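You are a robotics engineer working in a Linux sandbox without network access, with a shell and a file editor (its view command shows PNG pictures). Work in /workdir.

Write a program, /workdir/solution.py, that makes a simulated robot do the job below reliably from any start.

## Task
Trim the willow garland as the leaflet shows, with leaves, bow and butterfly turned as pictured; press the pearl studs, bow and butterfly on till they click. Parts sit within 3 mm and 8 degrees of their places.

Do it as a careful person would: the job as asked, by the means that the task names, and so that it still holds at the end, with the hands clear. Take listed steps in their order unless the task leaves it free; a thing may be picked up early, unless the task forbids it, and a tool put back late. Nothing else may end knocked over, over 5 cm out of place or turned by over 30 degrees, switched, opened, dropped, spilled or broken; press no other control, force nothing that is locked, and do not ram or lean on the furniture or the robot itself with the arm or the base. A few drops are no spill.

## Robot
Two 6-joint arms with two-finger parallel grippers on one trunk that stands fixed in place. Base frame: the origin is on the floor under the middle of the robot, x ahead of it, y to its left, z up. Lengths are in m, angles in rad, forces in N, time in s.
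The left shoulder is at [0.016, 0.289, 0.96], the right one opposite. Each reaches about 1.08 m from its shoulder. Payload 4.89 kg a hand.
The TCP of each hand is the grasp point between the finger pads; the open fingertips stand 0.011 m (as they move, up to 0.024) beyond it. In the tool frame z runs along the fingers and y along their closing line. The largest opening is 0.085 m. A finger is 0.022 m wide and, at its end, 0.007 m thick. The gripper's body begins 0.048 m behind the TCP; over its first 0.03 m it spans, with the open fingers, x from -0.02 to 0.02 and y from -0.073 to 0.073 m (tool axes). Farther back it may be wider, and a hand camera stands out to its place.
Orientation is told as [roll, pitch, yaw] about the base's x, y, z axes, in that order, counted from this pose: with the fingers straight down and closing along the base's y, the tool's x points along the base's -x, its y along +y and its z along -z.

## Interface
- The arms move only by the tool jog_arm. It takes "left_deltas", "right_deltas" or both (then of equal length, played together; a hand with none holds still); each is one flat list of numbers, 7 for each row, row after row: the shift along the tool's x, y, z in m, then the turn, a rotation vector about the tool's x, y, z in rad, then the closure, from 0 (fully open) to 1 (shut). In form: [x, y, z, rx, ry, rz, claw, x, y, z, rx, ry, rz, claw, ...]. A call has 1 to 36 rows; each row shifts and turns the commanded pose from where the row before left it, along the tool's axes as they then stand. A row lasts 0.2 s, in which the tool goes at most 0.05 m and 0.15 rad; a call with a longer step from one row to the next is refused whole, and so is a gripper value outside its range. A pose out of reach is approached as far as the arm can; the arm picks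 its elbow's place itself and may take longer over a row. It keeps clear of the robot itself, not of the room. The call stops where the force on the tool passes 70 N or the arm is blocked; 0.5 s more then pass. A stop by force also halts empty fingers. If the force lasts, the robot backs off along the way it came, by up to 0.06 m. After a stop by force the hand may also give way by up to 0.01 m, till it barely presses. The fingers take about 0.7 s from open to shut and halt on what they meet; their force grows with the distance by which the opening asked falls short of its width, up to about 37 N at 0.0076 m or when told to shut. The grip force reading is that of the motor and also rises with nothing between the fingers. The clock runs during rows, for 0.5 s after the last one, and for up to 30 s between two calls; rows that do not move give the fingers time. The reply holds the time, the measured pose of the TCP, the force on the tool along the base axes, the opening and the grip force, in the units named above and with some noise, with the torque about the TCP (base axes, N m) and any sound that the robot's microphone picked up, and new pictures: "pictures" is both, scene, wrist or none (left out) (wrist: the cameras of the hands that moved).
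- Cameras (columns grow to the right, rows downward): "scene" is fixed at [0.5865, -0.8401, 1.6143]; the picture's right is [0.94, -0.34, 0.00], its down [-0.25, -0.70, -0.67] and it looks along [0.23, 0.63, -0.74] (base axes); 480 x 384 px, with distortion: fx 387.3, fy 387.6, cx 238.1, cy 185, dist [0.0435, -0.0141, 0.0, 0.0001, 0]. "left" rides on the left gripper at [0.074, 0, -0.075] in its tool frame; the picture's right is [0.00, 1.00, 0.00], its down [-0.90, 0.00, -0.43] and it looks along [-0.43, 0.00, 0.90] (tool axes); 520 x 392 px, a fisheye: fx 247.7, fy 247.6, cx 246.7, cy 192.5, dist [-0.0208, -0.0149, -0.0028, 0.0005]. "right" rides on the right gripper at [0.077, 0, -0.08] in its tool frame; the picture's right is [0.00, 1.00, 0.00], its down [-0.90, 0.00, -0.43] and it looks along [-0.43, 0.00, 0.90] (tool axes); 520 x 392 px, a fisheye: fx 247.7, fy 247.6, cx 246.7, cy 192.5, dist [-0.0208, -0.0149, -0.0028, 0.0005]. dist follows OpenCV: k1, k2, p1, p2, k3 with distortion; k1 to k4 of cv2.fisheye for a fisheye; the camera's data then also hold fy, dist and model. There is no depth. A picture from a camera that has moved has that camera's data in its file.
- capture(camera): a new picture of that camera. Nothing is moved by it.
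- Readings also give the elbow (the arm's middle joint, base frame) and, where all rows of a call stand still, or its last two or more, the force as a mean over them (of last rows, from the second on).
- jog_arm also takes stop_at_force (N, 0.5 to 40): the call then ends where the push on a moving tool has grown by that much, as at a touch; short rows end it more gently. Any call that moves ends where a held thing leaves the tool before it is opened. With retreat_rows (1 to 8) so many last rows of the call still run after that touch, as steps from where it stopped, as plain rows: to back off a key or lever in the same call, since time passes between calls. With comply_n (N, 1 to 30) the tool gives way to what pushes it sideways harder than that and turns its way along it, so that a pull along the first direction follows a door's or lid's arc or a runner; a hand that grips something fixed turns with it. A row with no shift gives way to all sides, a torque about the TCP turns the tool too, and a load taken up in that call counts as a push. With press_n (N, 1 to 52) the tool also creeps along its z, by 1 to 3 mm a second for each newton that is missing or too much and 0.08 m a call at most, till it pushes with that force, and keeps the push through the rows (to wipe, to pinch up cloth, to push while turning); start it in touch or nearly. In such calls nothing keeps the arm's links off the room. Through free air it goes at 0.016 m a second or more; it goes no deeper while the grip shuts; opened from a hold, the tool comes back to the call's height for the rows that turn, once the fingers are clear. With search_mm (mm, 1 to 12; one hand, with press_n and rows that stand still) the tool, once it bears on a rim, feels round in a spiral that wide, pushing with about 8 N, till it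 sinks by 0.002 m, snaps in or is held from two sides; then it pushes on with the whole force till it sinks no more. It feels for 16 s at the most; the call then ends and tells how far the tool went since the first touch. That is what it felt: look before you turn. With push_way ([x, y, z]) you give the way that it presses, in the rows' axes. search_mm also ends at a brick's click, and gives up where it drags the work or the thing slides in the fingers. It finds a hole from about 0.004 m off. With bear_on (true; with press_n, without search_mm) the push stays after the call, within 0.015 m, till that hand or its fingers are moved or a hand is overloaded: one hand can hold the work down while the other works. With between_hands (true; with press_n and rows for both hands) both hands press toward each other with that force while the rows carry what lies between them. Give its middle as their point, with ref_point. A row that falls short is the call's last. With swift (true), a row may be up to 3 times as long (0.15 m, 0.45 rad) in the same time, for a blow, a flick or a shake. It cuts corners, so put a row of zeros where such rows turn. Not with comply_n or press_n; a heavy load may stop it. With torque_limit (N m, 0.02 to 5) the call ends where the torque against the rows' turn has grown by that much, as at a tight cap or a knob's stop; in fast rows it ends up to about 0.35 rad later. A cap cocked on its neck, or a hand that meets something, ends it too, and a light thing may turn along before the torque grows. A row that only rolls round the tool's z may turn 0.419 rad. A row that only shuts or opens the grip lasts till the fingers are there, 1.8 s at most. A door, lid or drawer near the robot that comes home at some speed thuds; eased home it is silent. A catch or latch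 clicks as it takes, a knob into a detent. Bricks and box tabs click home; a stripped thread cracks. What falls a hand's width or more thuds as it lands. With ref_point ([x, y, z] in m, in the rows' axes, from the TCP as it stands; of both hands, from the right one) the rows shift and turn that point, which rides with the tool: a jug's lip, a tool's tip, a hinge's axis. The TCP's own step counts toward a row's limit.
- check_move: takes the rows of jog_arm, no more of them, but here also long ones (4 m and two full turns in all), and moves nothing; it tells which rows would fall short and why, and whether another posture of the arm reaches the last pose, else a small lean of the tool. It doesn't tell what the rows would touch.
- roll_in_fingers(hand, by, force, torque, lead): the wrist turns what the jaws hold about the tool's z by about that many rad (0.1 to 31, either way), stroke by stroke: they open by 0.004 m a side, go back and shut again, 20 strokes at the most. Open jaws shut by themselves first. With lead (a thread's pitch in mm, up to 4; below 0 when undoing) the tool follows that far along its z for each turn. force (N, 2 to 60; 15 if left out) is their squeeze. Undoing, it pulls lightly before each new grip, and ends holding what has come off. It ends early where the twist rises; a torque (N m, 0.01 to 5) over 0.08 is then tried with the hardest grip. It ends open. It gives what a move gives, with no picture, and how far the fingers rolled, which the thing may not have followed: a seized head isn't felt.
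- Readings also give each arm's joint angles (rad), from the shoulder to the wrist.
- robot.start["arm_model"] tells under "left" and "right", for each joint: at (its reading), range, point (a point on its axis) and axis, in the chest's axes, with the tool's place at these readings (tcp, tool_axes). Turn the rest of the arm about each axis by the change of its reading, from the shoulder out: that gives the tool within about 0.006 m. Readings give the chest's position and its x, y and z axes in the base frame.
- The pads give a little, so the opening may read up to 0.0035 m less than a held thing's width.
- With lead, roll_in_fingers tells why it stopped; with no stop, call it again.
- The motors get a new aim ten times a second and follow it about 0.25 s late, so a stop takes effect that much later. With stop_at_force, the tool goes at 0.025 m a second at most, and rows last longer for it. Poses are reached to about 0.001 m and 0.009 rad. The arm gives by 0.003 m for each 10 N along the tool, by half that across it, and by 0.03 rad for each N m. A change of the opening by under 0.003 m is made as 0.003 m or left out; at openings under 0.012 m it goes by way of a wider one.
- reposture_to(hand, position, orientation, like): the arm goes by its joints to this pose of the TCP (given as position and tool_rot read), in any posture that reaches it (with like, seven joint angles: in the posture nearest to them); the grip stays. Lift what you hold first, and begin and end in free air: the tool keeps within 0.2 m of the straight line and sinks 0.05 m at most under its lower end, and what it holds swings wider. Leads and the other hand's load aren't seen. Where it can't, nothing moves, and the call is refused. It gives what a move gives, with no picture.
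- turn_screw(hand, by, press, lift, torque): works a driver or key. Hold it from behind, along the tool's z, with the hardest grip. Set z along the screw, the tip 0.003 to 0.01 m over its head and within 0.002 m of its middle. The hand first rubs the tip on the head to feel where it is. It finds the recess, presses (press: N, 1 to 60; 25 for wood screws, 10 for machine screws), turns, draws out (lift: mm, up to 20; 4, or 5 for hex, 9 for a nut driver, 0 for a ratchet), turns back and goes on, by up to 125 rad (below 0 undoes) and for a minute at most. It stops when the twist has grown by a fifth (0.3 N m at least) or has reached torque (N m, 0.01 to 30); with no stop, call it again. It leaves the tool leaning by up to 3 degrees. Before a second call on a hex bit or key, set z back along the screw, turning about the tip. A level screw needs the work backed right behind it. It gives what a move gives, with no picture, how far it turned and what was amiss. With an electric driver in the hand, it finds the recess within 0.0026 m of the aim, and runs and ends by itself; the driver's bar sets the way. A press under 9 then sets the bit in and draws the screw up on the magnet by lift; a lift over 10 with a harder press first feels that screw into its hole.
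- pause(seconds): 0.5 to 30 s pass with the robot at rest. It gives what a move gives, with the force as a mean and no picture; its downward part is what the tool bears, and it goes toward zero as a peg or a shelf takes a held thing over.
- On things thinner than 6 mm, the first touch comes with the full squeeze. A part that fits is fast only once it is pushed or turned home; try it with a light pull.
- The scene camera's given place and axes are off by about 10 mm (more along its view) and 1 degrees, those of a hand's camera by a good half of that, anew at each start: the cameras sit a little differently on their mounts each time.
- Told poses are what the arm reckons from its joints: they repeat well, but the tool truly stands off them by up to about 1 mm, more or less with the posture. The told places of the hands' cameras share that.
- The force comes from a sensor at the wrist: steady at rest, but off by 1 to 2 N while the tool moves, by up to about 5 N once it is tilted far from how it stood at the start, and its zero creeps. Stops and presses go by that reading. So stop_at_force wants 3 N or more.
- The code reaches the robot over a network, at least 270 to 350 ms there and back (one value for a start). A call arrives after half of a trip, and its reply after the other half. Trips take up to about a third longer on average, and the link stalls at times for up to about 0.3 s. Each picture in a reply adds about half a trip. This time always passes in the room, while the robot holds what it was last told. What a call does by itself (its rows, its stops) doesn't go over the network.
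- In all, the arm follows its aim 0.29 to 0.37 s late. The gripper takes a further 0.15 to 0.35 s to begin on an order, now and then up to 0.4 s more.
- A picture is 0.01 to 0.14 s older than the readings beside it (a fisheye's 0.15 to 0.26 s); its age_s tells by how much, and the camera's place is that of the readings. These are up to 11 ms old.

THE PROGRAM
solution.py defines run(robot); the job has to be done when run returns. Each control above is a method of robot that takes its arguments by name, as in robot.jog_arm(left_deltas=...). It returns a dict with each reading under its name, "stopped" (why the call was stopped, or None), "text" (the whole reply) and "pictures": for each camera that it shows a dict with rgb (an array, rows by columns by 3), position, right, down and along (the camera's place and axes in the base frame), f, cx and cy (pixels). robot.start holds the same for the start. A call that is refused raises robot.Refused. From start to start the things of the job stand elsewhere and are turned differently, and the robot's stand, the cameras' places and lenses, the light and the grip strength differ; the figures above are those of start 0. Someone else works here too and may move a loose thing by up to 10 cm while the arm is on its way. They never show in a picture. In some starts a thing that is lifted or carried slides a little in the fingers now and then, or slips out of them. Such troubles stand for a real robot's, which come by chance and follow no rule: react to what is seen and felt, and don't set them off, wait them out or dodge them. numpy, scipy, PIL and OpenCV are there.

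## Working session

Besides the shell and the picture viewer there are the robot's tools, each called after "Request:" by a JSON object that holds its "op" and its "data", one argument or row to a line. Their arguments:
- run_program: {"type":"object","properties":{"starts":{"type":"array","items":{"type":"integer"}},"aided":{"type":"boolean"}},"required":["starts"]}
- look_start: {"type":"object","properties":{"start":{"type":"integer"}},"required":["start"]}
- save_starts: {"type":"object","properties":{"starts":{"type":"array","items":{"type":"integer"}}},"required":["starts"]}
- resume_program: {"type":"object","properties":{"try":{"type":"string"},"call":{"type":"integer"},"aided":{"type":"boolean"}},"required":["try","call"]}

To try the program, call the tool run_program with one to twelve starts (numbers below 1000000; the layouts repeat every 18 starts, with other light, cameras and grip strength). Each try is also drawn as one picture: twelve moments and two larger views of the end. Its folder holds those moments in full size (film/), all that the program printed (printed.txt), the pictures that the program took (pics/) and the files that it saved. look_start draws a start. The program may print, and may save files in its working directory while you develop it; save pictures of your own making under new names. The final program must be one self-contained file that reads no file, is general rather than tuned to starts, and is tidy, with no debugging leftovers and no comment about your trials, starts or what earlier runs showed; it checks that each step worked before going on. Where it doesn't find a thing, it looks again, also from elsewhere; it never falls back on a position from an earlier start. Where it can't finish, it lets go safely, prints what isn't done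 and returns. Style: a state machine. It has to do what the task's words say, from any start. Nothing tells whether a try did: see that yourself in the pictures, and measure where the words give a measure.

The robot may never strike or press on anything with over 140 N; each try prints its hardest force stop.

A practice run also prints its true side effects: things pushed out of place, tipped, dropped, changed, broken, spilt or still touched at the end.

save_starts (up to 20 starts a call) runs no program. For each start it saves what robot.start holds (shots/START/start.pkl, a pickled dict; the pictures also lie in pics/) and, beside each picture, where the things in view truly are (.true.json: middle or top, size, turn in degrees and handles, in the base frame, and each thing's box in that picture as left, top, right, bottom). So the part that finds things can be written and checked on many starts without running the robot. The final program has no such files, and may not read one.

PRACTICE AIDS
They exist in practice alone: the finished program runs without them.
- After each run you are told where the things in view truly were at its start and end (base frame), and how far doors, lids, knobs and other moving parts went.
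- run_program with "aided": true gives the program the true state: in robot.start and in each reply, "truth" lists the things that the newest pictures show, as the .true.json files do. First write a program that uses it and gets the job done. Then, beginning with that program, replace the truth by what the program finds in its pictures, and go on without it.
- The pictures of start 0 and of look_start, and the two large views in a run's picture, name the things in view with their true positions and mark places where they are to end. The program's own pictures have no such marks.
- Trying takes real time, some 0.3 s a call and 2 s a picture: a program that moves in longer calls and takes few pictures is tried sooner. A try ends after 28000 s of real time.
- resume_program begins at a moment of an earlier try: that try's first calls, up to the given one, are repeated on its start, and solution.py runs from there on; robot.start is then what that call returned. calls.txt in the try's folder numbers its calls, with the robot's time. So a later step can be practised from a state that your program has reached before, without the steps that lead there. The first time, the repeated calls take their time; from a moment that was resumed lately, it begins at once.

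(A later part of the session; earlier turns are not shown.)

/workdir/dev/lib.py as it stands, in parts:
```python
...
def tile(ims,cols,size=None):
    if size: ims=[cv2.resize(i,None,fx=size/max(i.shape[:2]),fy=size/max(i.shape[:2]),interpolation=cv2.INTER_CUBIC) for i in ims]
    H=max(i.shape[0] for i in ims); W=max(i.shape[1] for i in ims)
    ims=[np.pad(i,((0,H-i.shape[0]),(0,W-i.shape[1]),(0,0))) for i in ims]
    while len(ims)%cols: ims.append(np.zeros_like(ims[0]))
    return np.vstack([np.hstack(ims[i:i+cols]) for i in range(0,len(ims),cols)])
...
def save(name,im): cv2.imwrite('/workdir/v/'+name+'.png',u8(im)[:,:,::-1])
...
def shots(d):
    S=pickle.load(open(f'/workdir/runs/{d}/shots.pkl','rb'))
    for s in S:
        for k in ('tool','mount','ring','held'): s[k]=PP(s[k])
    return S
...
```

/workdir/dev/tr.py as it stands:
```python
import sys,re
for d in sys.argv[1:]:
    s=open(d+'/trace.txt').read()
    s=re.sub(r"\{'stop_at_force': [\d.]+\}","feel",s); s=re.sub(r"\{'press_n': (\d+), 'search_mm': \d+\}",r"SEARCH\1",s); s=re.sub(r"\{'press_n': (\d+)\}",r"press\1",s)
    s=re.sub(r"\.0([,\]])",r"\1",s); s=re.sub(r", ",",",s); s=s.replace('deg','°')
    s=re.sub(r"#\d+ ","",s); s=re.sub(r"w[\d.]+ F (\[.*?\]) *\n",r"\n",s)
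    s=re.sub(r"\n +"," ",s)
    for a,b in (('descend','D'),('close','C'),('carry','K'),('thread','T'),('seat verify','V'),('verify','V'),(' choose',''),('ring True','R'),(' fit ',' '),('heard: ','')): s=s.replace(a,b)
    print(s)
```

```bash
cd /workdir; for s in 20 47 71; do echo "#### $s"; python dev/tr.py runs/025_start$s | grep -n -E '@@|!!|SLIDE|HALT|sought' | cut -c1-900; done
```

```text
#### 20
11:@@ SLIDE (30,40.0) in reach False crowd 0.000 s58 R 6 (-1,1.1) 0.0° feel z30.2  feel z30.5  !! the ring had to be slid aside
13:== SLIDE left pearl stud (826.4,277.8) hold (-96.8,-40.1,-3.4) shift (-20,-0.0) cost 0.3 room 146 s63 R 6 (-1.1,0.5) 0.0° feel z30.6  feel z31.0  !! the ring had to be slid aside search_near s67 R 7 (1.8,-2.4) -1.1° s64-67 sought [pearl stud 0.97 (826.7,277.9) z0 lean0 yaw0] 2s
#### 47
9:@@ SLIDE (30,-40.0) in reach False crowd 0.000 s53 R 6 (-0.6,0.5) -0.0° feel z30.7  feel z30.5  !! the ring had to be slid aside
10:== 388s left purple flower (711.3,291.5) seat 1 yaw 0 tilt 8 spin 300  cost 0.7 s54 0.96 (-0.8,-0.1) -0.1° D feel z23.7  s55 0.95 (-0,0.1) 0.0° C K s56 hand 0.98 x0.2 z0.0 p0.1 y-0.2 s56 ring False 4 (0,0.0) 0.0° !! the ring is not where it was refind_ring s57 R 6 (0.3,-0.7) -0.1° K s58 hand 0.97 x-0.1 z0.0 p0.3 y0.2 s58 R 4 (0.1,-0.5) 0.0° !! the purple flower sits badly in the fingers put_back set_down feel h0.4 (0.1,-0.0) w47.5 F [-1,0,-1] touch search_near s62 R 3 (0.8,1.1) -0.2° s59-62 sought [purple flower 0.95 (711.2,291.1) z0 lean0 yaw45] 2s
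11:== SLIDE left pink flower (708.1,97.2) hold (-104.8,0,-3.4) shift (-20,-0.0) cost 0.3 room 83 s63 R 6 (-2,0.2) 0.1° feel z30.9  feel z30.8  !! the ring had to be slid aside search_near s67 R 7 (1,-0.6) 0.1° s64-67 sought [pink flower 0.94 (708.6,97.2) z0 lean0 yaw57] 7s
22:== 788s left pearl stud (915,225.0) seat 1 yaw 0 tilt 8 spin 280  cost 0.8 s106 0.97 (-0.5,-0.0) 0.0° D feel z28.1  s107 -0.04 (-0,0.0) 0.0° C !! the fingers did not C on the pearl stud search_near s111 R 4 (2.3,-0.6) 0.5° s108-111 sought [pearl stud 0.97 (862.5,256.4) z0 lean0 yaw0] 2s
#### 71
5:@@ SLIDE (20,80.0) in reach False crowd 0.000 s37 R 6 (-0.7,0.5) -0.0° feel z30.6  feel z30.6  !! the ring had to be slid aside
6:== 261s right leaf pair (694.1,-265.5) seat 5 yaw 0 tilt 0 spin 180  cost 0.2 s38 0.96 (0.4,0.4) -0.5° D feel z25.1  s39 0.94 (-0.2,-0.1) 0.0° C K s40 hand 0.95 x-1.1 z0.0 p0.0 y0.7 s40 ring False 3 (0,0.0) 0.0° !! the ring is not where it was refind_ring s41 ring False 5 (0,0.0) 0.0° s42 ring False 5 (0,0.0) 0.0° s43 R 4 (16.2,80.7) 1.7° K s44 hand 0.87 x0.1 z0.0 p0.2 y0.0 s44 R 3 (0.3,-0.2) -0.0° T feel h0.5 (-0.3,-0.1)  V s45 ring False 2 (0,0.0) 0.0° s45 0.91 (-0,0.1) 0.1° judge
7:== SLIDE right pearl stud (630.4,260.4) hold (0,-104.8,-3.4) shift (-20,-0.0) cost 0.2 room 143 s46 R 6 (-0.2,-0.2) 0.0° feel z30.1  feel z30.1  !! the ring had to be slid aside search_near s50 R 6 (0.2,0.6) 0.2° s47-50 sought [pearl stud 0.97 (630.1,262.0) z0 lean0 yaw0] 2s
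8:== 329s right lace frill (1052.5,-412.8) seat None yaw 340 tilt 28 spin 0 to (907.3,-321.1) yaw20 lean0 cost 0.3 s51 0.80 (0.6,0.2) 0.0° D feel z31.4  s52 0.77 (0.1,0.3) 0.1° C set_down feel h0.0 (0.6,0.4)  search_near s56 R 3 (-1.6,-2.8) 0.3° s53-56 sought 4s survey s57-70 sought 16s
19:== 745s right pearl stud (979.2,-194.1) seat 7 yaw 10 tilt 14 spin 40  cost 1.1 s111 0.98 (-0.3,-0.7) 0.0° D feel z28.3  s112 0.32 (0.1,-0.2) 0.0° C K HALT stopped in row 5 (right hand): the held thing left the tool; the commanded pose is now the measured one z119.5 w0.0 (943.4,-120.4) lost !! the pearl stud slipped out search_near s116 R 5 (-0.2,-1.0) 0.3° s113-116 sought [lying pearl stud 0.96 (889.3,-277.7) z0 lean0 yaw-56] 1s
20:== 768s right lying pearl stud (889.3,-277.7) seat None yaw 180 tilt 14 spin 0 to (842,-275.6) yaw105 lean72 cost 2.4 s117 0.95 (-0.6,-0.3) 0.3° D feel z26.9  s118 0.55 (0.2,-0.1) -0.8° C set_down feel h-0.2 (0.4,-0.3)  !! the lying pearl stud had to be set straight search_near s122 R 5 (0.2,0.2) -0.1° s119-122 sought [pearl stud 0.95 (845.2,-288.0) z0 lean0 yaw0] 1s
23:== 888s left pearl stud (630.1,262.0) seat 2 yaw 0 tilt 0 spin 250  cost 0.0 s131 0.97 (-0.6,-0.1) 0.0° D feel z27.9  s132 0.74 (0,0.2) 0.0° C K s133 hand 0.92 x-0.5 z0.0 p0.0 y0.0 s133 R 5 (-0.2,0.1) -0.0° T feel h10.2 (-0.1,0.2) w14.7 F [0,0,1] touch press8 h10.2 (-0.1,0.2)  SEARCH8 h8.3 (-0.7,-1.2)  press8 h8.3 (-0.8,-1.2)  SEARCH8 h0.6 (2.9,-1.3) w14.7 F [0,1,2] sank seat press5 h0.5 (3.1,-1.4)  press16 h0.4 (3.2,-1.5)  press4 h0.8 (3.1,-1.5)  press25 h-0.3 (3.9,-2.1)  press4 h-0.1 (4,-1.7)  press32 h-1.0 (5.3,-2.2)  press4 h-0.4 (4.1,-2.0)  thumb press5 z98.5  press25 z91.1  press4 z91.2  press40 z90.7 w0.0 F [0,1,3] the force on the tool passed its limit at 70 N (the readings are from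 after the stop) press4 z90.4  V s134 R 6 (-9,3.8) 2.5° !! the pearl stud was not seen on its seat search_near s138 R 7 (-0.3,0.1) -0.0° s135-138 sought [lying pearl stud 0.94 (824.6,102.5) z0 lean0
25:== SLIDE left lying pearl stud (824.6,102.5) hold (-104.8,0,-3.4) shift (19.8,33.0) cost 0.4 room -5 s143 R 5 (0.2,-2.4) -0.3° feel z30.6  feel z30.6  !! the ring had to be slid aside search_near s147 R 8 (-0.6,0.0) 0.2° s144-147 sought [lying pearl stud 0.96 (825.1,102.7) z0 lean0 yaw92] 2s
26:== 1061s left lying pearl stud (825.1,102.7) seat None yaw 180 tilt 14 spin 0 to (624.9,279.6) yaw180 lean72 cost 2.3 s148 0.96 (0.6,0.1) 0.6° D feel z26.7  s149 0.39 (0.1,0.1) 0.8° C set_down feel h0.5 (0.5,-0.1)  !! the lying pearl stud had to be set straight search_near s153 R 6 (-0.3,-0.0) 0.0° s150-153 sought [pearl stud 0.99 (637,279.8) z0 lean0 yaw0] 2s
28:== 1136s left bow (737.9,240.1) seat 4 yaw 150 tilt 0 spin 0  cost 0.0 s158 0.96 (-0.8,0.1) 0.1° D feel z34.9  s159 0.96 (0,0.0) 0.0° C K s160 hand 0.97 x0.1 z0.0 p-0.3 y0.3 s160 R 4 (-0,-0.1) -0.0° T feel h8.4 (0.2,0.1) w19.9 F [0,0,-1] touch press8 h1.2 (0.6,0.0)  straighten s161 hand 0.91 x-0.0 z0.0 p0.2 y0.3 seat press5 h1.4 (0.7,0.1)  press16 h1.3 (0.6,0.1)  press4 h1.4 (0.4,0.2)  press25 h0.2 (0.6,0.0) w19.9 F [-5,1,24]  snap press4 h0.2 (0.5,0.1)  V s162 R 3 (-0.1,0.0) 0.1° s162 0.92 (0.2,0.1) -0.5° judge !! no butterfly was found within reach survey s163-168 sought 9s s169-174 sought [butterfly 0.48 (940.8,105.3) z30 lean24 yaw109] [butterfly 0.66 (838.7,-383.1) z0 lean0 yaw-31] 17s !! no butterfly was found within reach survey s175-188 sought [butterfly 0.59 (838.2,-383.8) z0 lean0 yaw-31] 21s !! no butterfly was found within reach survey s189-194 sought [butterfly 0.63 (838.
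```

View /workdir/runs/025_start71/film.png

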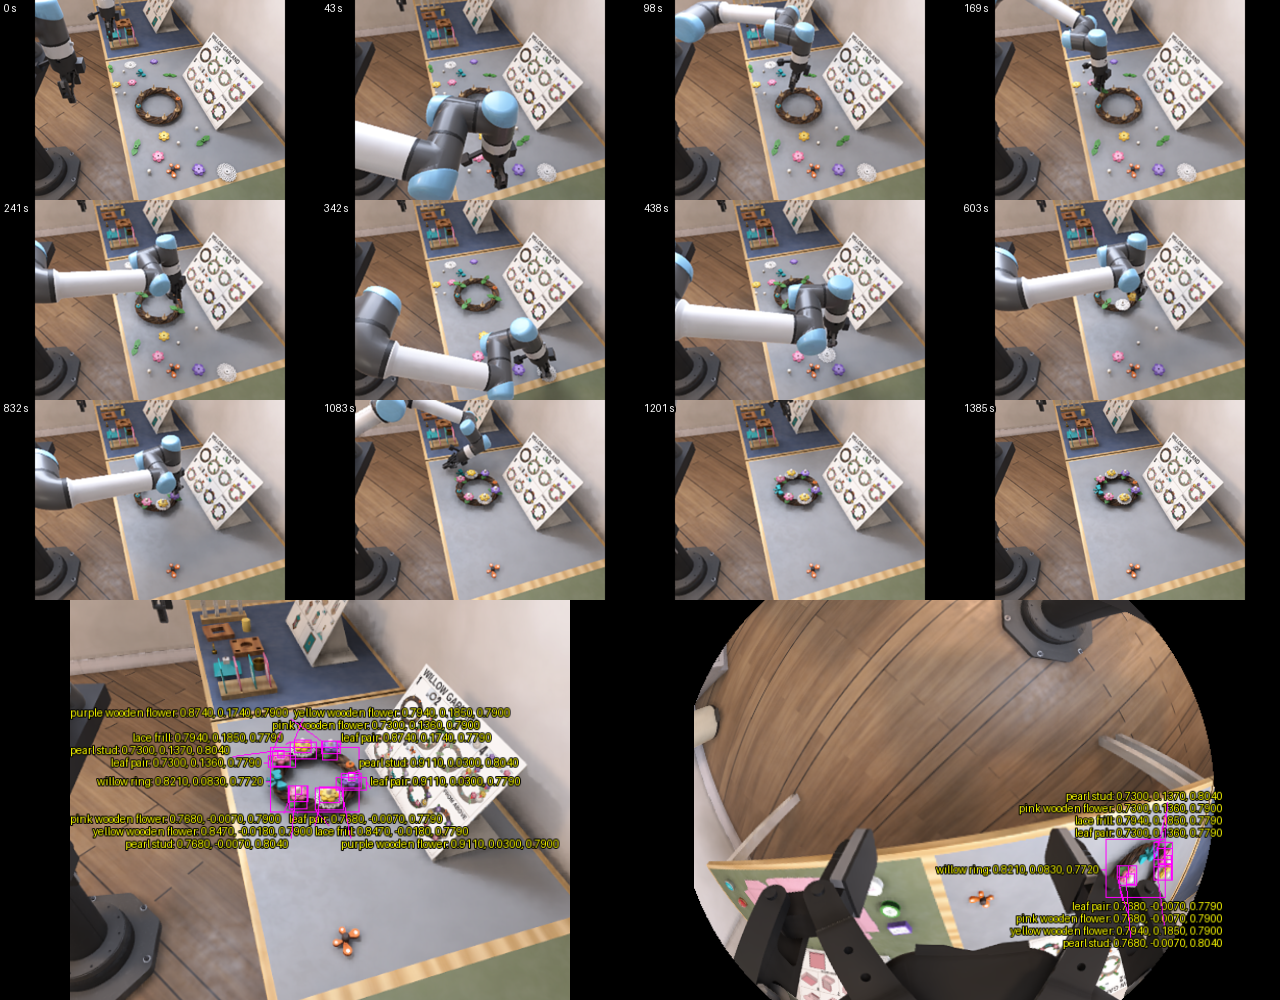

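```bash
cd /workdir; cat dev/lib.py; python dev/tr.py runs/025_start71 | grep -E 'seat 2 ' | cut -c1-420; grep -n "BUTTERFLY" src/c_things.py; sed -n 1,151p src/c_things.py
```

```text
import sys,pickle,json,time,glob,os
sys.path.insert(0,"/workdir/dev")
for _f in sorted(glob.glob('/workdir/src/*.py')): exec(compile(open(_f).read(),_f,'exec'))
np.set_printoptions(precision=3,suppress=True,linewidth=170)
_L={}
def lens_of(p):
    k=(p['f'],p['cx'],p['cy'])
    if k not in _L: _L[k]=Lens(p)
    return _L[k]
def loadpic(path):
    p=json.load(open(path[:-4]+'.json')); p['rgb']=cv2.imread(path)[:,:,::-1].copy(); return p
def mkview(p,mount=None):
    if isinstance(p,str): p=loadpic(p)
    return View(p,lens_of(p),mount)
def tile(ims,cols,size=None):
    if size: ims=[cv2.resize(i,None,fx=size/max(i.shape[:2]),fy=size/max(i.shape[:2]),interpolation=cv2.INTER_CUBIC) for i in ims]
    H=max(i.shape[0] for i in ims); W=max(i.shape[1] for i in ims)
    ims=[np.pad(i,((0,H-i.shape[0]),(0,W-i.shape[1]),(0,0))) for i in ims]
    while len(ims)%cols: ims.append(np.zeros_like(ims[0]))
    return np.vstack([np.hstack(ims[i:i+cols]) for i in range(0,len(ims),cols)])
def u8(im): return np.clip(im,0,255).astype(np.uint8)
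def save(name,im): cv2.imwrite('/workdir/v/'+name+'.png',u8(im)[:,:,::-1])
def triple(p): return [u8(p.rgb),u8(p.drawn),u8(128+2*(p.rgb-p.drawn)*p.seen[...,None])]
def mount0(hand):
    x=pickle.load(open(f'/workdir/dev/mount0_{hand}.pkl','rb')); return Pose(x[:3],turn(x[3:6]))
def rect(v,pose,half=0.05,res=0.000125,grid=True):
    a=np.arange(-half,half,res); X,Y=np.meshgrid(a,-a)
    uv=v.project(pose.place(np.dstack([X,Y,0*X]))).astype(np.float32)
    im=u8(cv2.remap(v.rgb,uv[...,0],uv[...,1],cv2.INTER_CUBIC))
    if grid:
        for g in np.arange(-4,5)*0.01:
            k=int(round((g+half)/res))
            if 0<=k<len(a): im[k,::4]=255*(g==0); im[::4,k]=255*(g==0)
    return im
def loadrun(d,cal=None):
    out=[]; L=pickle.load(open(d+'/log.pkl','rb')); n=int(d.split('start')[1])
    class R: start=pickle.load(open(f'/workdir/shots/{n}/start.pkl','rb'))
    A={h:Arm(R,h) for h in ('left','right')}
    G={h:white_balance([e for e in L if e['hand']==h and e['tag']=='ring'][0]['pic']['rgb']) for h in A}
    for e in L:
        h=e['hand']; v=View(e['pic'],A[h].lens,Pose(*cal[n,h][:2]) if cal else None,G[h]); v.tool=v.told@A[h].bracket.inverse()
        v.hide([v.tool.place(b) for b in hand_blocks(0.085)],2 if cal else 0); v.tag=e['tag']; v.hand=h; out.append(v)
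    return out
def truth(n): return json.load(open(f'/workdir/shots/{n%18}/pics/000_scene.true.json'))['things']
def PP(x): return None if x is None else Pose(*x)
def shots(d):
    S=pickle.load(open(f'/workdir/runs/{d}/shots.pkl','rb'))
    for s in S:
        for k in ('tool','mount','ring','held'): s[k]=PP(s[k])
    return S
def sview(s,hide=True):
    v=View(s['pic'],lens_of(s['pic']),s['mount'],s['gains'])
    if hide: v.hide([s['tool'].place(b) for b in hand_blocks(s['opening'])],2)
    return v
def sgarland(s):
    g=Garland(); g.pose=s['ring']; g.stacks=[tuple(KINDS[k] for k in st) for st in s['stacks']]; return g
== 472s left lace frill (671.3,331.0) seat 2 yaw 10 tilt 0 spin 240  cost 0.0 s75 0.91 (-0.2,-0.2) 0.1° D feel z28.4  s76 0.85 (0.4,0.2) -0.0° C K s77 hand 0.85 x0.6 z0.0 p0.1 y4.4 s77 R 4 (0.5,-1.2) -0.3° T feel h-0.1 (-0.7,0.1)  V s78 R 6 (-0.6,-0.3) 0.2° s78 0.86 (-0.2,0.2) -0.1° judge
== 556s left yellow flower (589.6,149.2) seat 2 yaw 0 tilt 0 spin 240  cost 0.0 s87 0.98 (0.4,0.5) -0.0° D feel z22.2  s88 0.96 (0.1,0.1) -0.1° C K s89 hand 0.88 x0.3 z0.0 p-0.3 y-0.5 s89 R 5 (-0.5,0.5) 0.1° T feel h0.3 (1,-0.0)  V s90 R 5 (0,-0.5) -0.2° s90 0.97 (-0.3,0.1) 0.2° judge
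== 888s left pearl stud (630.1,262.0) seat 2 yaw 0 tilt 0 spin 250  cost 0.0 s131 0.97 (-0.6,-0.1) 0.0° D feel z27.9  s132 0.74 (0,0.2) 0.0° C K s133 hand 0.92 x-0.5 z0.0 p0.0 y0.0 s133 R 5 (-0.2,0.1) -0.0° T feel h10.2 (-0.1,0.2) w14.7 F [0,0,1] touch press8 h10.2 (-0.1,0.2)  SEARCH8 h8.3 (-0.7,-1.2)  press8 h8.3 (-0.8,-1.2)  SEARCH8 h0.6 (2.9,-1.3) w14.7 F [0,1,2] sank seat press5 h0.5 (3.1,-1.4)  press16 h0.4 (3.2
== 1099s left pearl stud (637,279.8) seat 2 yaw 0 tilt 0 spin 250  cost 0.0 s154 0.98 (-1,-0.2) 0.0° D feel z26.3  s155 0.74 (0.6,0.2) 0.0° C K s156 hand 0.97 x-0.5 z0.0 p0.0 y0.0 s156 R 5 (0.1,0.4) 0.1° T feel h8.0 (-0.4,0.4) w14.5 F [1,-0,0] touch press8 h1.7 (-0,0.5)  seat press5 h1.8 (0.2,0.3)  press16 h1.6 (0.2,0.2)  press4 h1.9 (0.1,0.2)  press25 h0.1 (0.2,0.0) w14.5 F [-7,2,23]  snap press4 h0.1 (0.3,0.0)  V s
55:BUTTERFLY_MODEL = Model(
126:BUTTERFLY = Kind("butterfly", BUTTERFLY_MODEL, 360, (Hold(16, 9),), like_enough=0.5, snaps=True, pointed=True)
128:KINDS = (LEAF, FRILL, PURPLE, YELLOW, PINK, BUTTERFLY, BOW, PEARL)
143:         {0: BUTTERFLY, 4: BOW})


# ---------------------------------------------------------------- the kit (sizes in mm)

def flower_model(tint, edge, petal, wall, heart):
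    return Model(Layer(Outline(disc(17), *rosette(6, 9, 17)), 0, 6.4, "petal", "edge"),
                 Layer(Outline(disc(11.7), *rosette(6, 6.3, 11.7, 30)), 6.4, 10, "heart", "wall"),
                 Layer(3.2, 10, 10, "hole"), tint=tint, shades=dict(edge=1, petal=1, wall=1),
                 ground=MAT, edge=edge, petal=petal, wall=wall, heart=heart, hole=np.multiply(edge, 0.5))


def lying_pearl_model():
    """A pearl stud on its side, with its dome towards x."""
    def cut(depth, tip):
        profile = [(-10, 7.45), (1.3, 7.45), (3.4, 6.95), (5.5, 5.2), (7.2, 2.6)]
        half = [(x, math.sqrt(radius ** 2 - depth ** 2)) for x, radius in profile if radius > depth]
        return Outline(polygon(mirrored(half + [(tip, 0)])))

    return Model(Layer(cut(5.5, 5.2), 0.5, 4, "wall"), Layer(cut(1.5, 7.7), 4, 10.9, "dome", "wall"),
                 Layer(cut(5, 5.6), 10.9, 13.7, "dome"), Layer(cut(6.9, 3.5), 13.7, 14.9, "dome"),
                 tint=white_knobs, shades=dict(dome=1), ground=MAT, wall=(150, 145, 140), dome=(225, 220, 212))


def stub_model(radius, rim, top):
    return Model(Layer(12, -6.5, 0, "disc", "rim"), Layer(radius, 0, 8.3, "tip", "shaft"),
                 ground=WILLOW, rim=rim, disc=top, shaft=(136, 101, 62), tip=(205, 171, 126))


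MAT, WILLOW = (140, 142, 147), (106, 90, 78)
ORANGE, TEAL = hue_tint(21, 14, 0.52), hue_tint(182, 30, 0.3)
PEG = Model(Layer(12, -6.5, 0, "disc", "rim"), Layer(3, 0, 21.3, "tip", "shaft"),
            Layer(2.2, 21.3, 29, "tip", "shaft"),
            ground=WILLOW, rim=(111, 81, 50), disc=(192, 155, 110), shaft=(136, 101, 62), tip=(205, 171, 126))
ORANGE_SEAT = stub_model(3.9, (173, 84, 34), (229, 123, 58))
TEAL_SEAT = stub_model(5.0, (29, 97, 90), (50, 139, 138))

BLADE = polygon(mirrored([(0, 0), (5, 5.5), (10, 10.3), (14.5, 12.75), (19.5, 13.8), (25, 12.8), (31, 9.8),
                          (37, 5.2), (43, 0)]))
LEAF_MODEL = Model(Layer(Outline(lambda x, y: BLADE(abs(x), y)), 0, 4.6, "blade", "edge"),
                   Layer(10, 0, 10.8, "hub", "wall"), Layer(3.3, 10.8, 10.8, "hole"),
                   tint=hue_tint(115, 36, 0.22), shades=dict(edge=1, blade=1, wall=1, hub=1),
                   ground=MAT, edge=(40, 63, 34), blade=(92, 150, 81), wall=(48, 81, 40), hub=(98, 160, 88),
                   hole=(15, 37, 11))
FRILL_MODEL = Model(Layer(Outline(disc(32.5), *rosette(18, 5.5, 32.5)), 0, 3.7, "lace", "edge"),
                    Layer(Outline(*rosette(18, 1.92, 32.95), *rosette(18, 2.09, 26.96, 10),
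                                  *rosette(18, 1.54, 20.46)), 3.7, 3.7, "eye"),
                    Layer(10, 3.7, 10.6, "hub", "wall"), Layer(3.2, 10.6, 10.6, "eye"),
                    tint=eyelets, shades=dict(lace=0, eye=1, hub=0),
                    ground=MAT, edge=(98, 96, 96), lace=(215, 210, 207), eye=(55, 52, 49), wall=(141, 138, 136),
                    hub=(220, 213, 209))
PEARL_MODEL = Model(Layer(7.45, 0, 11.3, "dome", "wall"), Layer(6.95, 11.3, 14.2, "dome", "brow"),
                    Layer(4.64, 14.2, 16.5, "dome"), Layer(2.2, 16.5, 17.9, "dome"),
                    tint=white_knobs, shades=dict(dome=1),
                    ground=MAT, wall=(135, 130, 125), brow=(175, 170, 165), dome=(225, 220, 212))
BUTTERFLY_MODEL = Model(
    Layer(Outline(*wings((13.08, 19.97, 9.07), (-1.08, 6, 0), (3.89, 6, 0)),
                  *wings((-13.95, 14.91, 6.61), (-0.99, 6, 0), (-4.27, 5, 0))), 0.6, 7.6, "wing", "edge"),
    Layer(Outline(*wings((14.11, 20.93, 4.15)), *wings((-13.94, 14.91, 3.12))), 7.9, 7.9, "spot"),
    Layer(7.9, 0, 18.2, "body", "wall"), Layer(5.2, 18.2, 21, "body"),
    tint=vivid_orange, shades=dict(wing=1, spot=0, body=0),
    ground=MAT, edge=(91, 45, 23), wing=(212, 121, 69), spot=(241, 233, 229), wall=(45, 32, 28), body=(74, 64, 60))
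BOW_MODEL = Model(
    Layer(Outline(*[polygon(mirrored([(5, 3.3), (33.6, 5.58), (28.67, 0)]), way) for way in (28.4, -28.4)]),
          0, 4.45, "tail", "edge"),
    Layer(Outline(*wings((2.82, 8, 0), (-1.69, 8, 0), (4.21, 27.63, 5.99), (-7.18, 27.48, 7.25))),
          0, 10.4, "loop", "edge"),
    Layer(9.9, 0, 17, "knot", "wall"), Layer(7, 17, 20.1, "knot"),
    tint=TEAL, shades=dict(edge=1, tail=1, loop=1, wall=1, knot=1),
    ground=MAT, edge=(16, 54, 55), tail=(42, 103, 108), loop=(41, 131, 138), wall=(20, 70, 71), knot=(40, 125, 131))


@dataclass(eq=False)
class Hold:
    """A way for the pads to take a part (mm and degrees)."""
    width: float               # between the pads
    height: float              # of the fingertips over the part's base
    yaws: tuple = range(0, 360, 10)
    contact: float = 0.0       # how far beside the part's axis the pads have to bear
    steepest: float = 90.0     # the most that the hand may be tilted
    firm: bool = True          # whether it is good for putting the part on or righting it, or only for moving it
    offset: float = 0.0        # of the pads' middle along the part's x axis


@dataclass(eq=False)
class Kind:
    """A kind of part; it looks the same after each turn by its period (degrees; 0 if it is round)."""
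    name: str
    model: Model
    period: int
    holds: tuple
    like_enough: float = 0.72  # the likeness from which on a picture counts as showing it
    snaps: bool = False
    pointed: bool = False      # the leaflet prescribes how it is turned
    upright: object = None     # for a part that has fallen over: its kind when it stands
    topple: int = 0            # and the turn (degrees) after which it drops back on its base
    from_afar: Model = None    # how it is told where its detail is blurred or overexposed

    @property
    def looks(self):
        """The ways in which it may show in a picture."""
        return [self, dataclasses.replace(self, model=self.from_afar, like_enough=0.78)] if self.from_afar else [self]

    @property
    def shows_in_shade(self):
        return self.model.tint is not white_knobs


def flower(colour, tint, *colours):
    holds = (Hold(47.2, 1.2, range(0, 360, 60), 8.5, 10), Hold(52, 1.2, range(30, 360, 60), firm=False))
    return Kind(colour + " flower", flower_model(tint, *colours), 60, holds)


def upside_down(kind, hold):
    return Kind("overturned " + kind.name, kind.model.upside_down(), kind.period, (hold,), upright=kind, topple=108)


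LEAF = Kind("leaf pair", LEAF_MODEL, 180, (Hold(21, 1.2, range(0, 360, 180), 4), Hold(19, 5.6, firm=False)),
            pointed=True)
FRILL = Kind("lace frill", FRILL_MODEL, 20, (Hold(19, 4.7),), like_enough=0.6,
             from_afar=Model(*FRILL_MODEL.layers, tint=whiteness, shades=dict(lace=1, hub=1),
                             **FRILL_MODEL.colours))
PURPLE = flower("purple", hue_tint(264, 36, 0.14), (62, 46, 88), (115, 88, 165), (90, 72, 120), (172, 148, 212))
YELLOW = flower("yellow", hue_tint(54, 19, 0.34), (100, 76, 26), (220, 178, 54), (135, 105, 28), (250, 232, 132))
PINK = flower("pink", hue_tint(336, 30, 0.12), (108, 55, 72), (212, 115, 150), (158, 92, 116), (240, 182, 206))
PEARL = Kind("pearl stud", PEARL_MODEL, 0, (Hold(15, 3),), snaps=True)
BUTTERFLY = Kind("butterfly", BUTTERFLY_MODEL, 360, (Hold(16, 9),), like_enough=0.5, snaps=True, pointed=True)
BOW = Kind("bow", BOW_MODEL, 360, (Hold(20, 11.5),), snaps=True, pointed=True)
KINDS = (LEAF, FRILL, PURPLE, YELLOW, PINK, BUTTERFLY, BOW, PEARL)
FALLEN = (Kind("lying pearl stud", lying_pearl_model(), 360,
               (Hold(15, 1, (180,), 5), Hold(16.5, 1.5, range(0, 360, 15), firm=False)),
               upright=PEARL, topple=72),
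          upside_down(LEAF, Hold(21, 1.2, (0, 180), 4)), upside_down(FRILL, Hold(74.5, 1.2, range(10, 360, 20))),
          *(upside_down(kind, Hold(52, 1.2, range(30, 360, 60))) for kind in (PURPLE, YELLOW, PINK)))
SHUT_TIPS, WILLOW_HOLD = Hold(0, 0), Hold(40, -26, (90, 270))
LEAF_TIP_HOLDS = tuple(Hold(23.5, 0.8, (0, 180), steepest=8, firm=False, offset=offset) for offset in (40.5, -40.5))

# The leaflet's steps, as parts by seat. Seats count anticlockwise from the orange one, and
# each part ends with its x axis pointing out from the ring's middle.
STEPS = ({1: LEAF, 3: LEAF, 5: LEAF, 7: LEAF},
         {2: FRILL, 6: FRILL},
         {1: PURPLE, 2: YELLOW, 3: PINK, 5: PINK, 6: YELLOW, 7: PURPLE},
         {seat: PEARL for seat in (1, 2, 3, 5, 6, 7)},
         {0: BUTTERFLY, 4: BOW})


def stacks_after(step):
    return [tuple(parts[seat] for parts in STEPS[:step + 1] if seat in parts) for seat in range(8)]


def step_of(kind):
    return next(step for step, parts in enumerate(STEPS) if kind in parts.values())
```

```bash
cd /workdir; cat > dev/t51.py <<'EOF'
import glob,re,math
rows=[]
for f in sorted(glob.glob('/workdir/runs/0*/trace.txt')):
    s=open(f).read()
    for blk in s.split('== ')[1:]:
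        h=blk.split('\n')[0]
        if 'seat None' in h or not re.search('pearl stud|bow|butterfly',h) or h.startswith(('SLIDE','ALIGN')): continue
        m=re.search(r'  thread\n(.*?)  seat\n(.*?)  (verify|thumb)',blk,re.S)
        if not m: continue
        last=re.findall(r' h(-?[\d.]+) \((-?[\d.]+),(-?[\d.]+)\)',m.group(1))
        if not last: continue
        h_,x,y=map(float,last[-1]); n=m.group(1).count('search_mm')
        rows.append((math.hypot(x,y),h_,n,'snap' in m.group(2) or 'snap' in m.group(1),f.split('/')[3],h[:40]))
print(len(rows),sum(r[3] for r in rows),'searched',sum(r[2]>0 for r in rows))
for r in sorted(rows,reverse=True)[:14]: print('%.1f'%r[0],*r[1:])
print([r for r in rows if not r[3]])
EOF
python dev/t51.py
cat > dev/t52.py <<'EOF'
exec(open('/workdir/dev/lib.py').read())
S=shots('025_start71')
ims=[]
for k in (132,133,134,156):
    s=S[k]; ims.append(s['pic']['rgb'][60:392,90:430])
save('a',tile(ims,4))
EOF
python dev/t52.py
```

```text
569 565 searched 212
5.5 0.7 1 True 014_start66 609s right pearl stud (669.7,-249.3) sea
4.8 0.0 1 False 014_start62 563s right pearl stud (950.0,-164.1) sea
4.7 -1.7 1 False 010_start43 757s right pearl stud (820.6,-2.5) seat 
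4.5 0.5 1 True 016_start1007 683s right pearl stud (845.4,-283.6) sea
4.4 0.3 1 False 014_start63 595s right pearl stud (947.7,-148.5) sea
3.2 2.6 1 True 021_start107 771s right pearl stud (594.3,73.2) seat 
3.2 0.6 2 False 025_start71 888s left pearl stud (630.1,262.0) seat 
2.8 1.8 1 True 010_start36 566s right pearl stud (639.6,155.2) seat
2.8 2.1 1 True 021_start118 684s right pearl stud (605.7,176.2) seat
2.6 2.1 1 True 015_start75 519s right pearl stud (877.3,-481.1) sea
2.6 1.7 1 True 020_start91 661s left pearl stud (811.8,356.4) seat 
2.5 3.2 1 True 019_start72 1167s right pearl stud (640.4,155.0) sea
2.4 2.4 1 True 016_start1010 777s left pearl stud (590.6,181.5) seat 
2.3 1.7 1 True 014_start43 638s right pearl stud (571.7,186.6) seat
[(4.6872166581031856, -1.7, 1, False, '010_start43', '757s right pearl stud (820.6,-2.5) seat '), (4.830113870293329, 0.0, 1, False, '014_start62', '563s right pearl stud (950.0,-164.1) sea'), (4.438468204234429, 0.3, 1, False, '014_start63', '595s right pearl stud (947.7,-148.5) sea'), (3.1780497164141406, 0.6, 2, False, '025_start71', '888s left pearl stud (630.1,262.0) seat ')]
```

View /workdir/v/a.png

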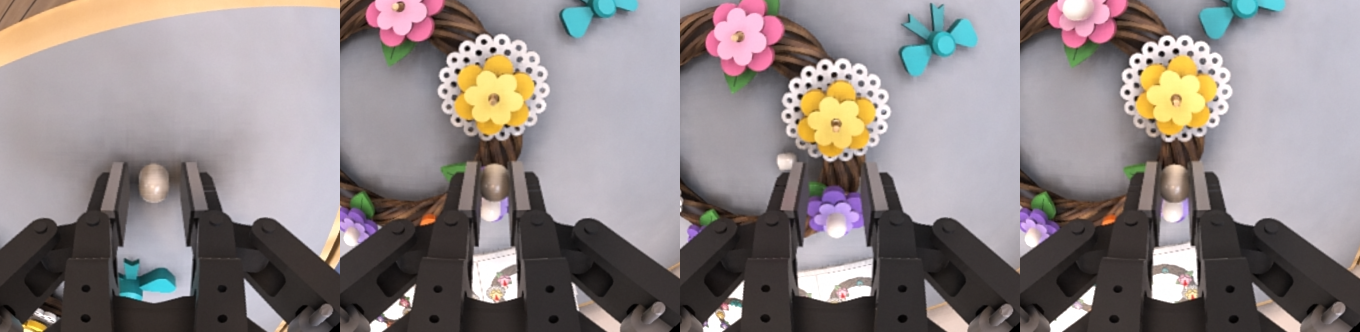

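```bash
cd /workdir; python dev/tr.py runs/010_start43 | grep -E '^== 757s' | cut -c130-1100; echo; python dev/tr.py runs/014_start62 | grep -E '^== 563s' | cut -c130-1100; echo;  python dev/tr.py runs/014_start63 | grep -E '^== 595s' | cut -c130-1100; echo; python dev/tr.py runs/014_start66 | grep -E '^== 609s' | cut -c130-800; echo; python dev/tr.py runs/016_start1007 | grep -E '^== 683s' | cut -c130-800; echo; python dev/tr.py runs/021_start107 | grep -E '^== 771s' | cut -c130-800
```

```text
0.4,-0.5) 0.0° C K s107 hand 1.00 x-0.8 z0.0 p0.0 y0.0 s107 R 5 (-0.5,0.4) -0.5° T feel h7.5 (-0.3,1.0) w18.5 F [1,1,0] touch press8 h7.5 (-0.3,1.0)  SEARCH8 h-1.7 (4.6,0.9) w17.6 F [1,-0,1] sank seat press5 h-1.8 (5.1,1.1)  press16 h-2.0 (5.8,1.5)  press25 h-2.3 (6.3,1.8)  thumb press5 z92.5  press25 z90.9  press40 z90.2  V s108 R 4 (-1,-1.4) 1.7° s108 -0.04 (0.5,-1.7) 0.0° !! the pearl stud does not sit on its seat search_near survey !! no pearl stud was found within reach survey !! no pearl stud was found within reach give_up finish

,0.0) 0.0° C K s85 hand 1.00 x4.3 z0.0 p0.0 y0.0 s85 R 5 (0.6,-0.2) -0.0° T feel h8.9 (-0.3,-0.2) w14.8 F [-0,-0,0] touch press8 h8.9 (-0.3,-0.3)  SEARCH8 h0.0 (-4.3,-2.2) w14.8 F [-1,-0,1] sank seat press5 h-0.0 (-4.4,-2.0)  press16 h-1.3 (-3.3,-2.2)  press25 h-1.4 (-3,-2.1)  press32 h-4.9 (-2,-2.0)  thumb HALT the pose is out of reach z99.0 w24.4 (873.9,-89.6) !! the arm could not go on (the pose is out of reach) back_off

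.8,0.0) 0.0° C K s87 hand 1.00 x3.6 z0.0 p0.0 y0.0 s87 R 5 (1.2,-0.7) 0.1° T feel h8.7 (-0.4,0.5) w14.8 F [-1,0,1] touch press8 h8.7 (-0.2,0.5)  SEARCH8 h0.3 (-4.3,-1.1) w14.8 F [-0,0,1] sank seat press5 h0.3 (-4.3,-1.2)  press16 h-1.3 (-3.1,-0.6)  press25 h-3.2 (-2.6,-0.5)  press32 h-4.9 (-2.2,-0.5)  thumb HALT the pose is out of reach z98.3 w23.9 (868.5,-88.8) !! the arm could not go on (the pose is out of reach) back_off

0.5,-0.4) 0.0° C K s87 hand 1.00 x-0.1 z0.0 p0.0 y0.0 s87 R 5 (2.2,0.1) -0.1° T feel h8.5 (0.1,-0.1) w14.9 F [0,0,1] touch press8 h8.5 (0.1,-0.1)  SEARCH8 h0.7 (-5,2.3) w14.9 F [-0,0,2] sank seat press5 h0.5 (-4.9,2.4)  press16 h-0.6 (-4.9,2.3) w14.9 F [-4,-1,15]  snap V s88 R 4 (-5.3,1.5) -0.1° s88 0.37 (5.3,4.2) 0.0° judge

,-0.1) 0.0° C K s99 hand 1.00 x-0.2 z0.0 p0.0 y0.0 s99 R 5 (1.4,-0.5) 0.0° T feel h8.7 (0.6,-0.3) w14.8 F [-0,0,2] touch press8 h8.7 (0.5,-0.2)  SEARCH8 h0.5 (-4.3,-1.2) w14.8 F [0,-0,1] sank seat press5 h0.3 (-4.1,-1.1)  press16 h-0.7 (-4.4,-1.3) w14.8 F [-3,-1,14]  snap press4 h-0.7 (-4.4,-1.4)  V s100 R 5 (-3.5,-0.0) -1.0° s100 0.97 (-0,-0.2) 0.0° judge

(0,0.2) 0.0° C K s104 hand 0.83 x-1.0 z0.0 p0.0 y0.0 s104 R 5 (-1.4,0.9) 0.2° T feel h9.4 (-0.5,0.1) w15.0 F [-0,-1,2] touch press8 h9.4 (-0.5,0.1)  SEARCH8 h2.6 (-3.1,0.9) w15.0 F [0,-1,1] sank seat press5 h2.6 (-3.1,1.1)  press16 h2.3 (-3,1.2)  press4 h2.6 (-3,1.3)  press25 h1.4 (-3.2,1.2) w15.0 F [-5,-3,24]  snap press4 h1.4 (-3.2,1.2)  V s105 R 4 (-1.7,1.9) 0.2° s105 0.94 (0.1,-0.3) 0.0° judge
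```

```bash
cd /workdir; cat dev/ed.py; grep -l "thumb" runs/0*/trace.txt | while read f; do python dev/tr.py $(dirname $f) | grep -o 'thumb press.\{0,200\}' | sed "s|^|$(dirname $f) |" | cut -c1-220; done; sed -n 1,140p src/e_see.py
```

```text
def sub(f,a,b,c=1):
    s=open(f).read(); assert a in s,(f,a); open(f,'w').write(s.replace(a,b) if c==0 else s.replace(a,b,c))
def cut(f,a,b,new):
    s=open(f).read(); i=s.index(a); j=s.index(b,i+1) if b else len(s); open(f,'w').write(s[:i]+new+s[j:])
runs/010_start43 thumb press5 z92.5  press25 z90.9  press40 z90.2  V s108 R 4 (-1,-1.4) 1.7° s108 -0.04 (0.5,-1.7) 0.0° !! the pearl stud does not sit on its seat search_near survey !! no pearl stud was found within reac
runs/014_start59 thumb press5 z81.5  press25 z78.1  press40 z78.0  HALT the pose is out of reach z97.0 w0.0 (686.2,-113.9) !! the arm could not go on (the pose is out of reach) back_off judge finish report
runs/014_start69 thumb press5 z100.5  press25 z95.8  press40 z95.6  HALT the pose is out of reach z96.2 w0.0 (886.3,26.8) !! the arm could not go on (the pose is out of reach) back_off judge
runs/016_start1007 thumb press5 z100.3  press25 z85.0  press4 z85.4  press40 z84.8  press4 z85.4  V s86 R 5 (4.5,0.2) 1.9° !! the pearl stud was not seen on its seat search_near s90 R 8 (-0.1,0.3) -0.0° s87-90 sought [ly
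runs/025_start71 thumb press5 z98.5  press25 z91.1  press4 z91.2  press40 z90.7 w0.0 F [0,1,3] the force on the tool passed its limit at 70 N (the readings are from after the stop) press4 z90.4  V s134 R 6 (-9,3.8) 2.5° 


# ---------------------------------------------------------------- the ring

RING_RADIUS, WILLOW_RADIUS, SEAT_HEIGHT = 0.1048, 0.018, 0.034


def seat_on(ring, seat):
    """A seat's frame: on top of its disc, with x pointing out from the ring's middle."""
    angle = seat * math.pi / 4
    return ring @ Pose.flat(RING_RADIUS * heading(angle), angle)


@functools.cache
def seat_model(seat, stack):
    """What shows best of a seat with these parts on it, in the seat's frame."""
    if not stack:
        return {0: ORANGE_SEAT, 4: TEAL_SEAT}.get(seat, PEG)
    layers, colours, base = [], {"ground": WILLOW}, 0.0
    for kind in stack:
        if kind is not PEARL:
            layers, colours = [], {"ground": WILLOW}
        for layer in kind.model.layers:
            names = [face and kind.name + face for face in (layer.top, layer.side)]
            layers.append(Layer(layer.outline, base + layer.low, base + layer.high, *names))
        colours.update({kind.name + face: kind.model.colours[face] for face in kind.model.faces[1:]})
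        base += kind.model.height / MM
    if not stack[-1].snaps:
        layers += [dataclasses.replace(layer, low=max(layer.low, base)) for layer in PEG.layers[1:]]
        colours.update({face: PEG.colours[face] for face in ("shaft", "tip")})
    return Model(*layers, **colours)


def bodies_of(things):
    """Convex bodies that enclose some things (pose, model)."""
    return [pose.place(layer.corners) for pose, model in things for layer in model.layers]


def blob_middles(evidence):
    mask = cv2.morphologyEx((evidence > 0.5).astype(np.uint8), cv2.MORPH_OPEN, np.ones((3, 3), np.uint8))
    _, _, stats, middles = cv2.connectedComponentsWithStats(mask)
    return middles[1:][stats[1:, cv2.CC_STAT_AREA] > 25]


class Garland:
    """The ring and the parts that are on it."""

    def __init__(self):
        self.pose = self.home = None
        self.stacks = [()] * 8

    @property
    def table(self):
        return self.pose.p[2] - SEAT_HEIGHT

    def distance(self, points):
        """How far points are from the willow, seen from above."""
        return np.abs(np.linalg.norm((points - self.pose.p)[..., :2], axis=-1) - RING_RADIUS) - WILLOW_RADIUS

    def things(self, stacks, but=None):
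        """The poses and models of the seats and of some stacks of parts on them."""
        for seat, stack in enumerate(stacks):
            pose = seat_on(self.pose, seat)
            if seat != but:
                yield pose, seat_model(seat, ())
                for kind in stack:
                    yield pose, kind.model
                    pose = pose.shifted(UP * kind.model.height)

    def place_for(self, kind, seat):
        """Where a part of a kind belongs on a seat: on top of those that go there before it."""
        below = stacks_after(step_of(kind) - 1)[seat]
        return seat_on(self.pose, seat).shifted(UP * sum(under.model.height for under in below))

    def lacking(self):
        """The seats and kinds of the parts that are not on it yet."""
        return [(seat, kind) for parts in STEPS for seat, kind in parts.items() if kind not in self.stacks[seat]]

    def over(self, kind, seat):
        """The poses and models of the parts that lie over the one of a kind on a seat."""
        return [(self.place_for(upper, seat), upper.model) for upper in self.stacks[seat]
                if step_of(upper) > step_of(kind)]

    def bears(self, part, seat):
        """Whether a part is on a seat's peg."""
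        offset = part.pose.p - self.place_for(part.kind, seat).p
        return length(offset[:2]) < 4 * MM and offset[2] > -5 * MM and part.pose.lean < 0.35

    def room(self, part, shift=0.0):
        """How much room the ring and what is on it leave a part, seen from above, if the ring were shifted."""
        point = part.pose.p - shift
        gaps = [length((point - pose.p)[:2]) - model.radius for pose, model in self.things(self.stacks)]
        return min(self.distance(point), *gaps) - part.kind.model.radius

    def hidden_in(self, view):
        """The view with the willow and all that is on it hidden, for looking at what lies lower."""
        section = WILLOW_RADIUS * np.array([[math.cos(k * math.pi / 4), 0, math.sin(k * math.pi / 4) - 1]
                                            for k in range(8)])
        bodies = [np.concatenate([seat_on(self.pose, end / 2).place(section) for end in (k, k + 1)])
                  for k in range(16)]
        return view.without(bodies + bodies_of(self.things(self.stacks)), 0)

    def in_sight(self, view, ring):
        """The seats that a view has clear before it."""
        seats = []
        for seat, stack in enumerate(self.stacks):
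            pose = seat_on(ring, seat)
            core = pose.place([[x, y, z] for x in (-0.009, 0.009) for y in (-0.009, 0.009)
                               for z in (0.0, seat_model(seat, stack).height)])
            if view.shows(core, 4).all() and unit(view.camera.p - pose.p)[2] > 0.5:
                seats.append(seat)
        return seats

    def sightings(self, view, ring, reach, exact=True):
        """The pixels of the seats that show in a view near where they should, by seat."""
        found = {}
        for seat in self.in_sight(view, ring):
            stack = self.stacks[seat]
            model, pose = seat_model(seat, stack), seat_on(ring, seat)
            likeness, pose = seek(view, model, pose, reach)
            if likeness < 0.33:
                continue
            if exact:
                twists = across_sight(view, pose.p) + ([AXES[5]] if stack else [])
                pose, _ = fit([view], model, pose, twists, blurs=(1.0, 0.0))
            found[seat] = view.project(pose.p)
        return found

    def discover(self, view):
        """The ring's pose from a view of its orange and teal seats, or None."""
        best, most = None, 4
        for orange, teal in itertools.product(*[blob_middles(view.tinted(tint) * ~view.hidden)
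                                                for tint in (ORANGE, TEAL)]):
            ends = view.meet([orange, teal], view.camera.p[2] - 1.0) - view.camera.p
            drop = 2 * RING_RADIUS / max(length(ends[0] - ends[1]), 1e-6)
            ring = Pose.flat(view.camera.p + drop * ends.mean(axis=0), math.atan2(*(ends[0] - ends[1])[1::-1]))
            expected, slack = (self.pose.p[2], 0.035) if self.pose else (view.camera.p[2] - 0.3, 0.17)
            if abs(ring.p[2] - expected) > slack:
                continue
            found = self.sightings(view, ring, 12, exact=False)
```

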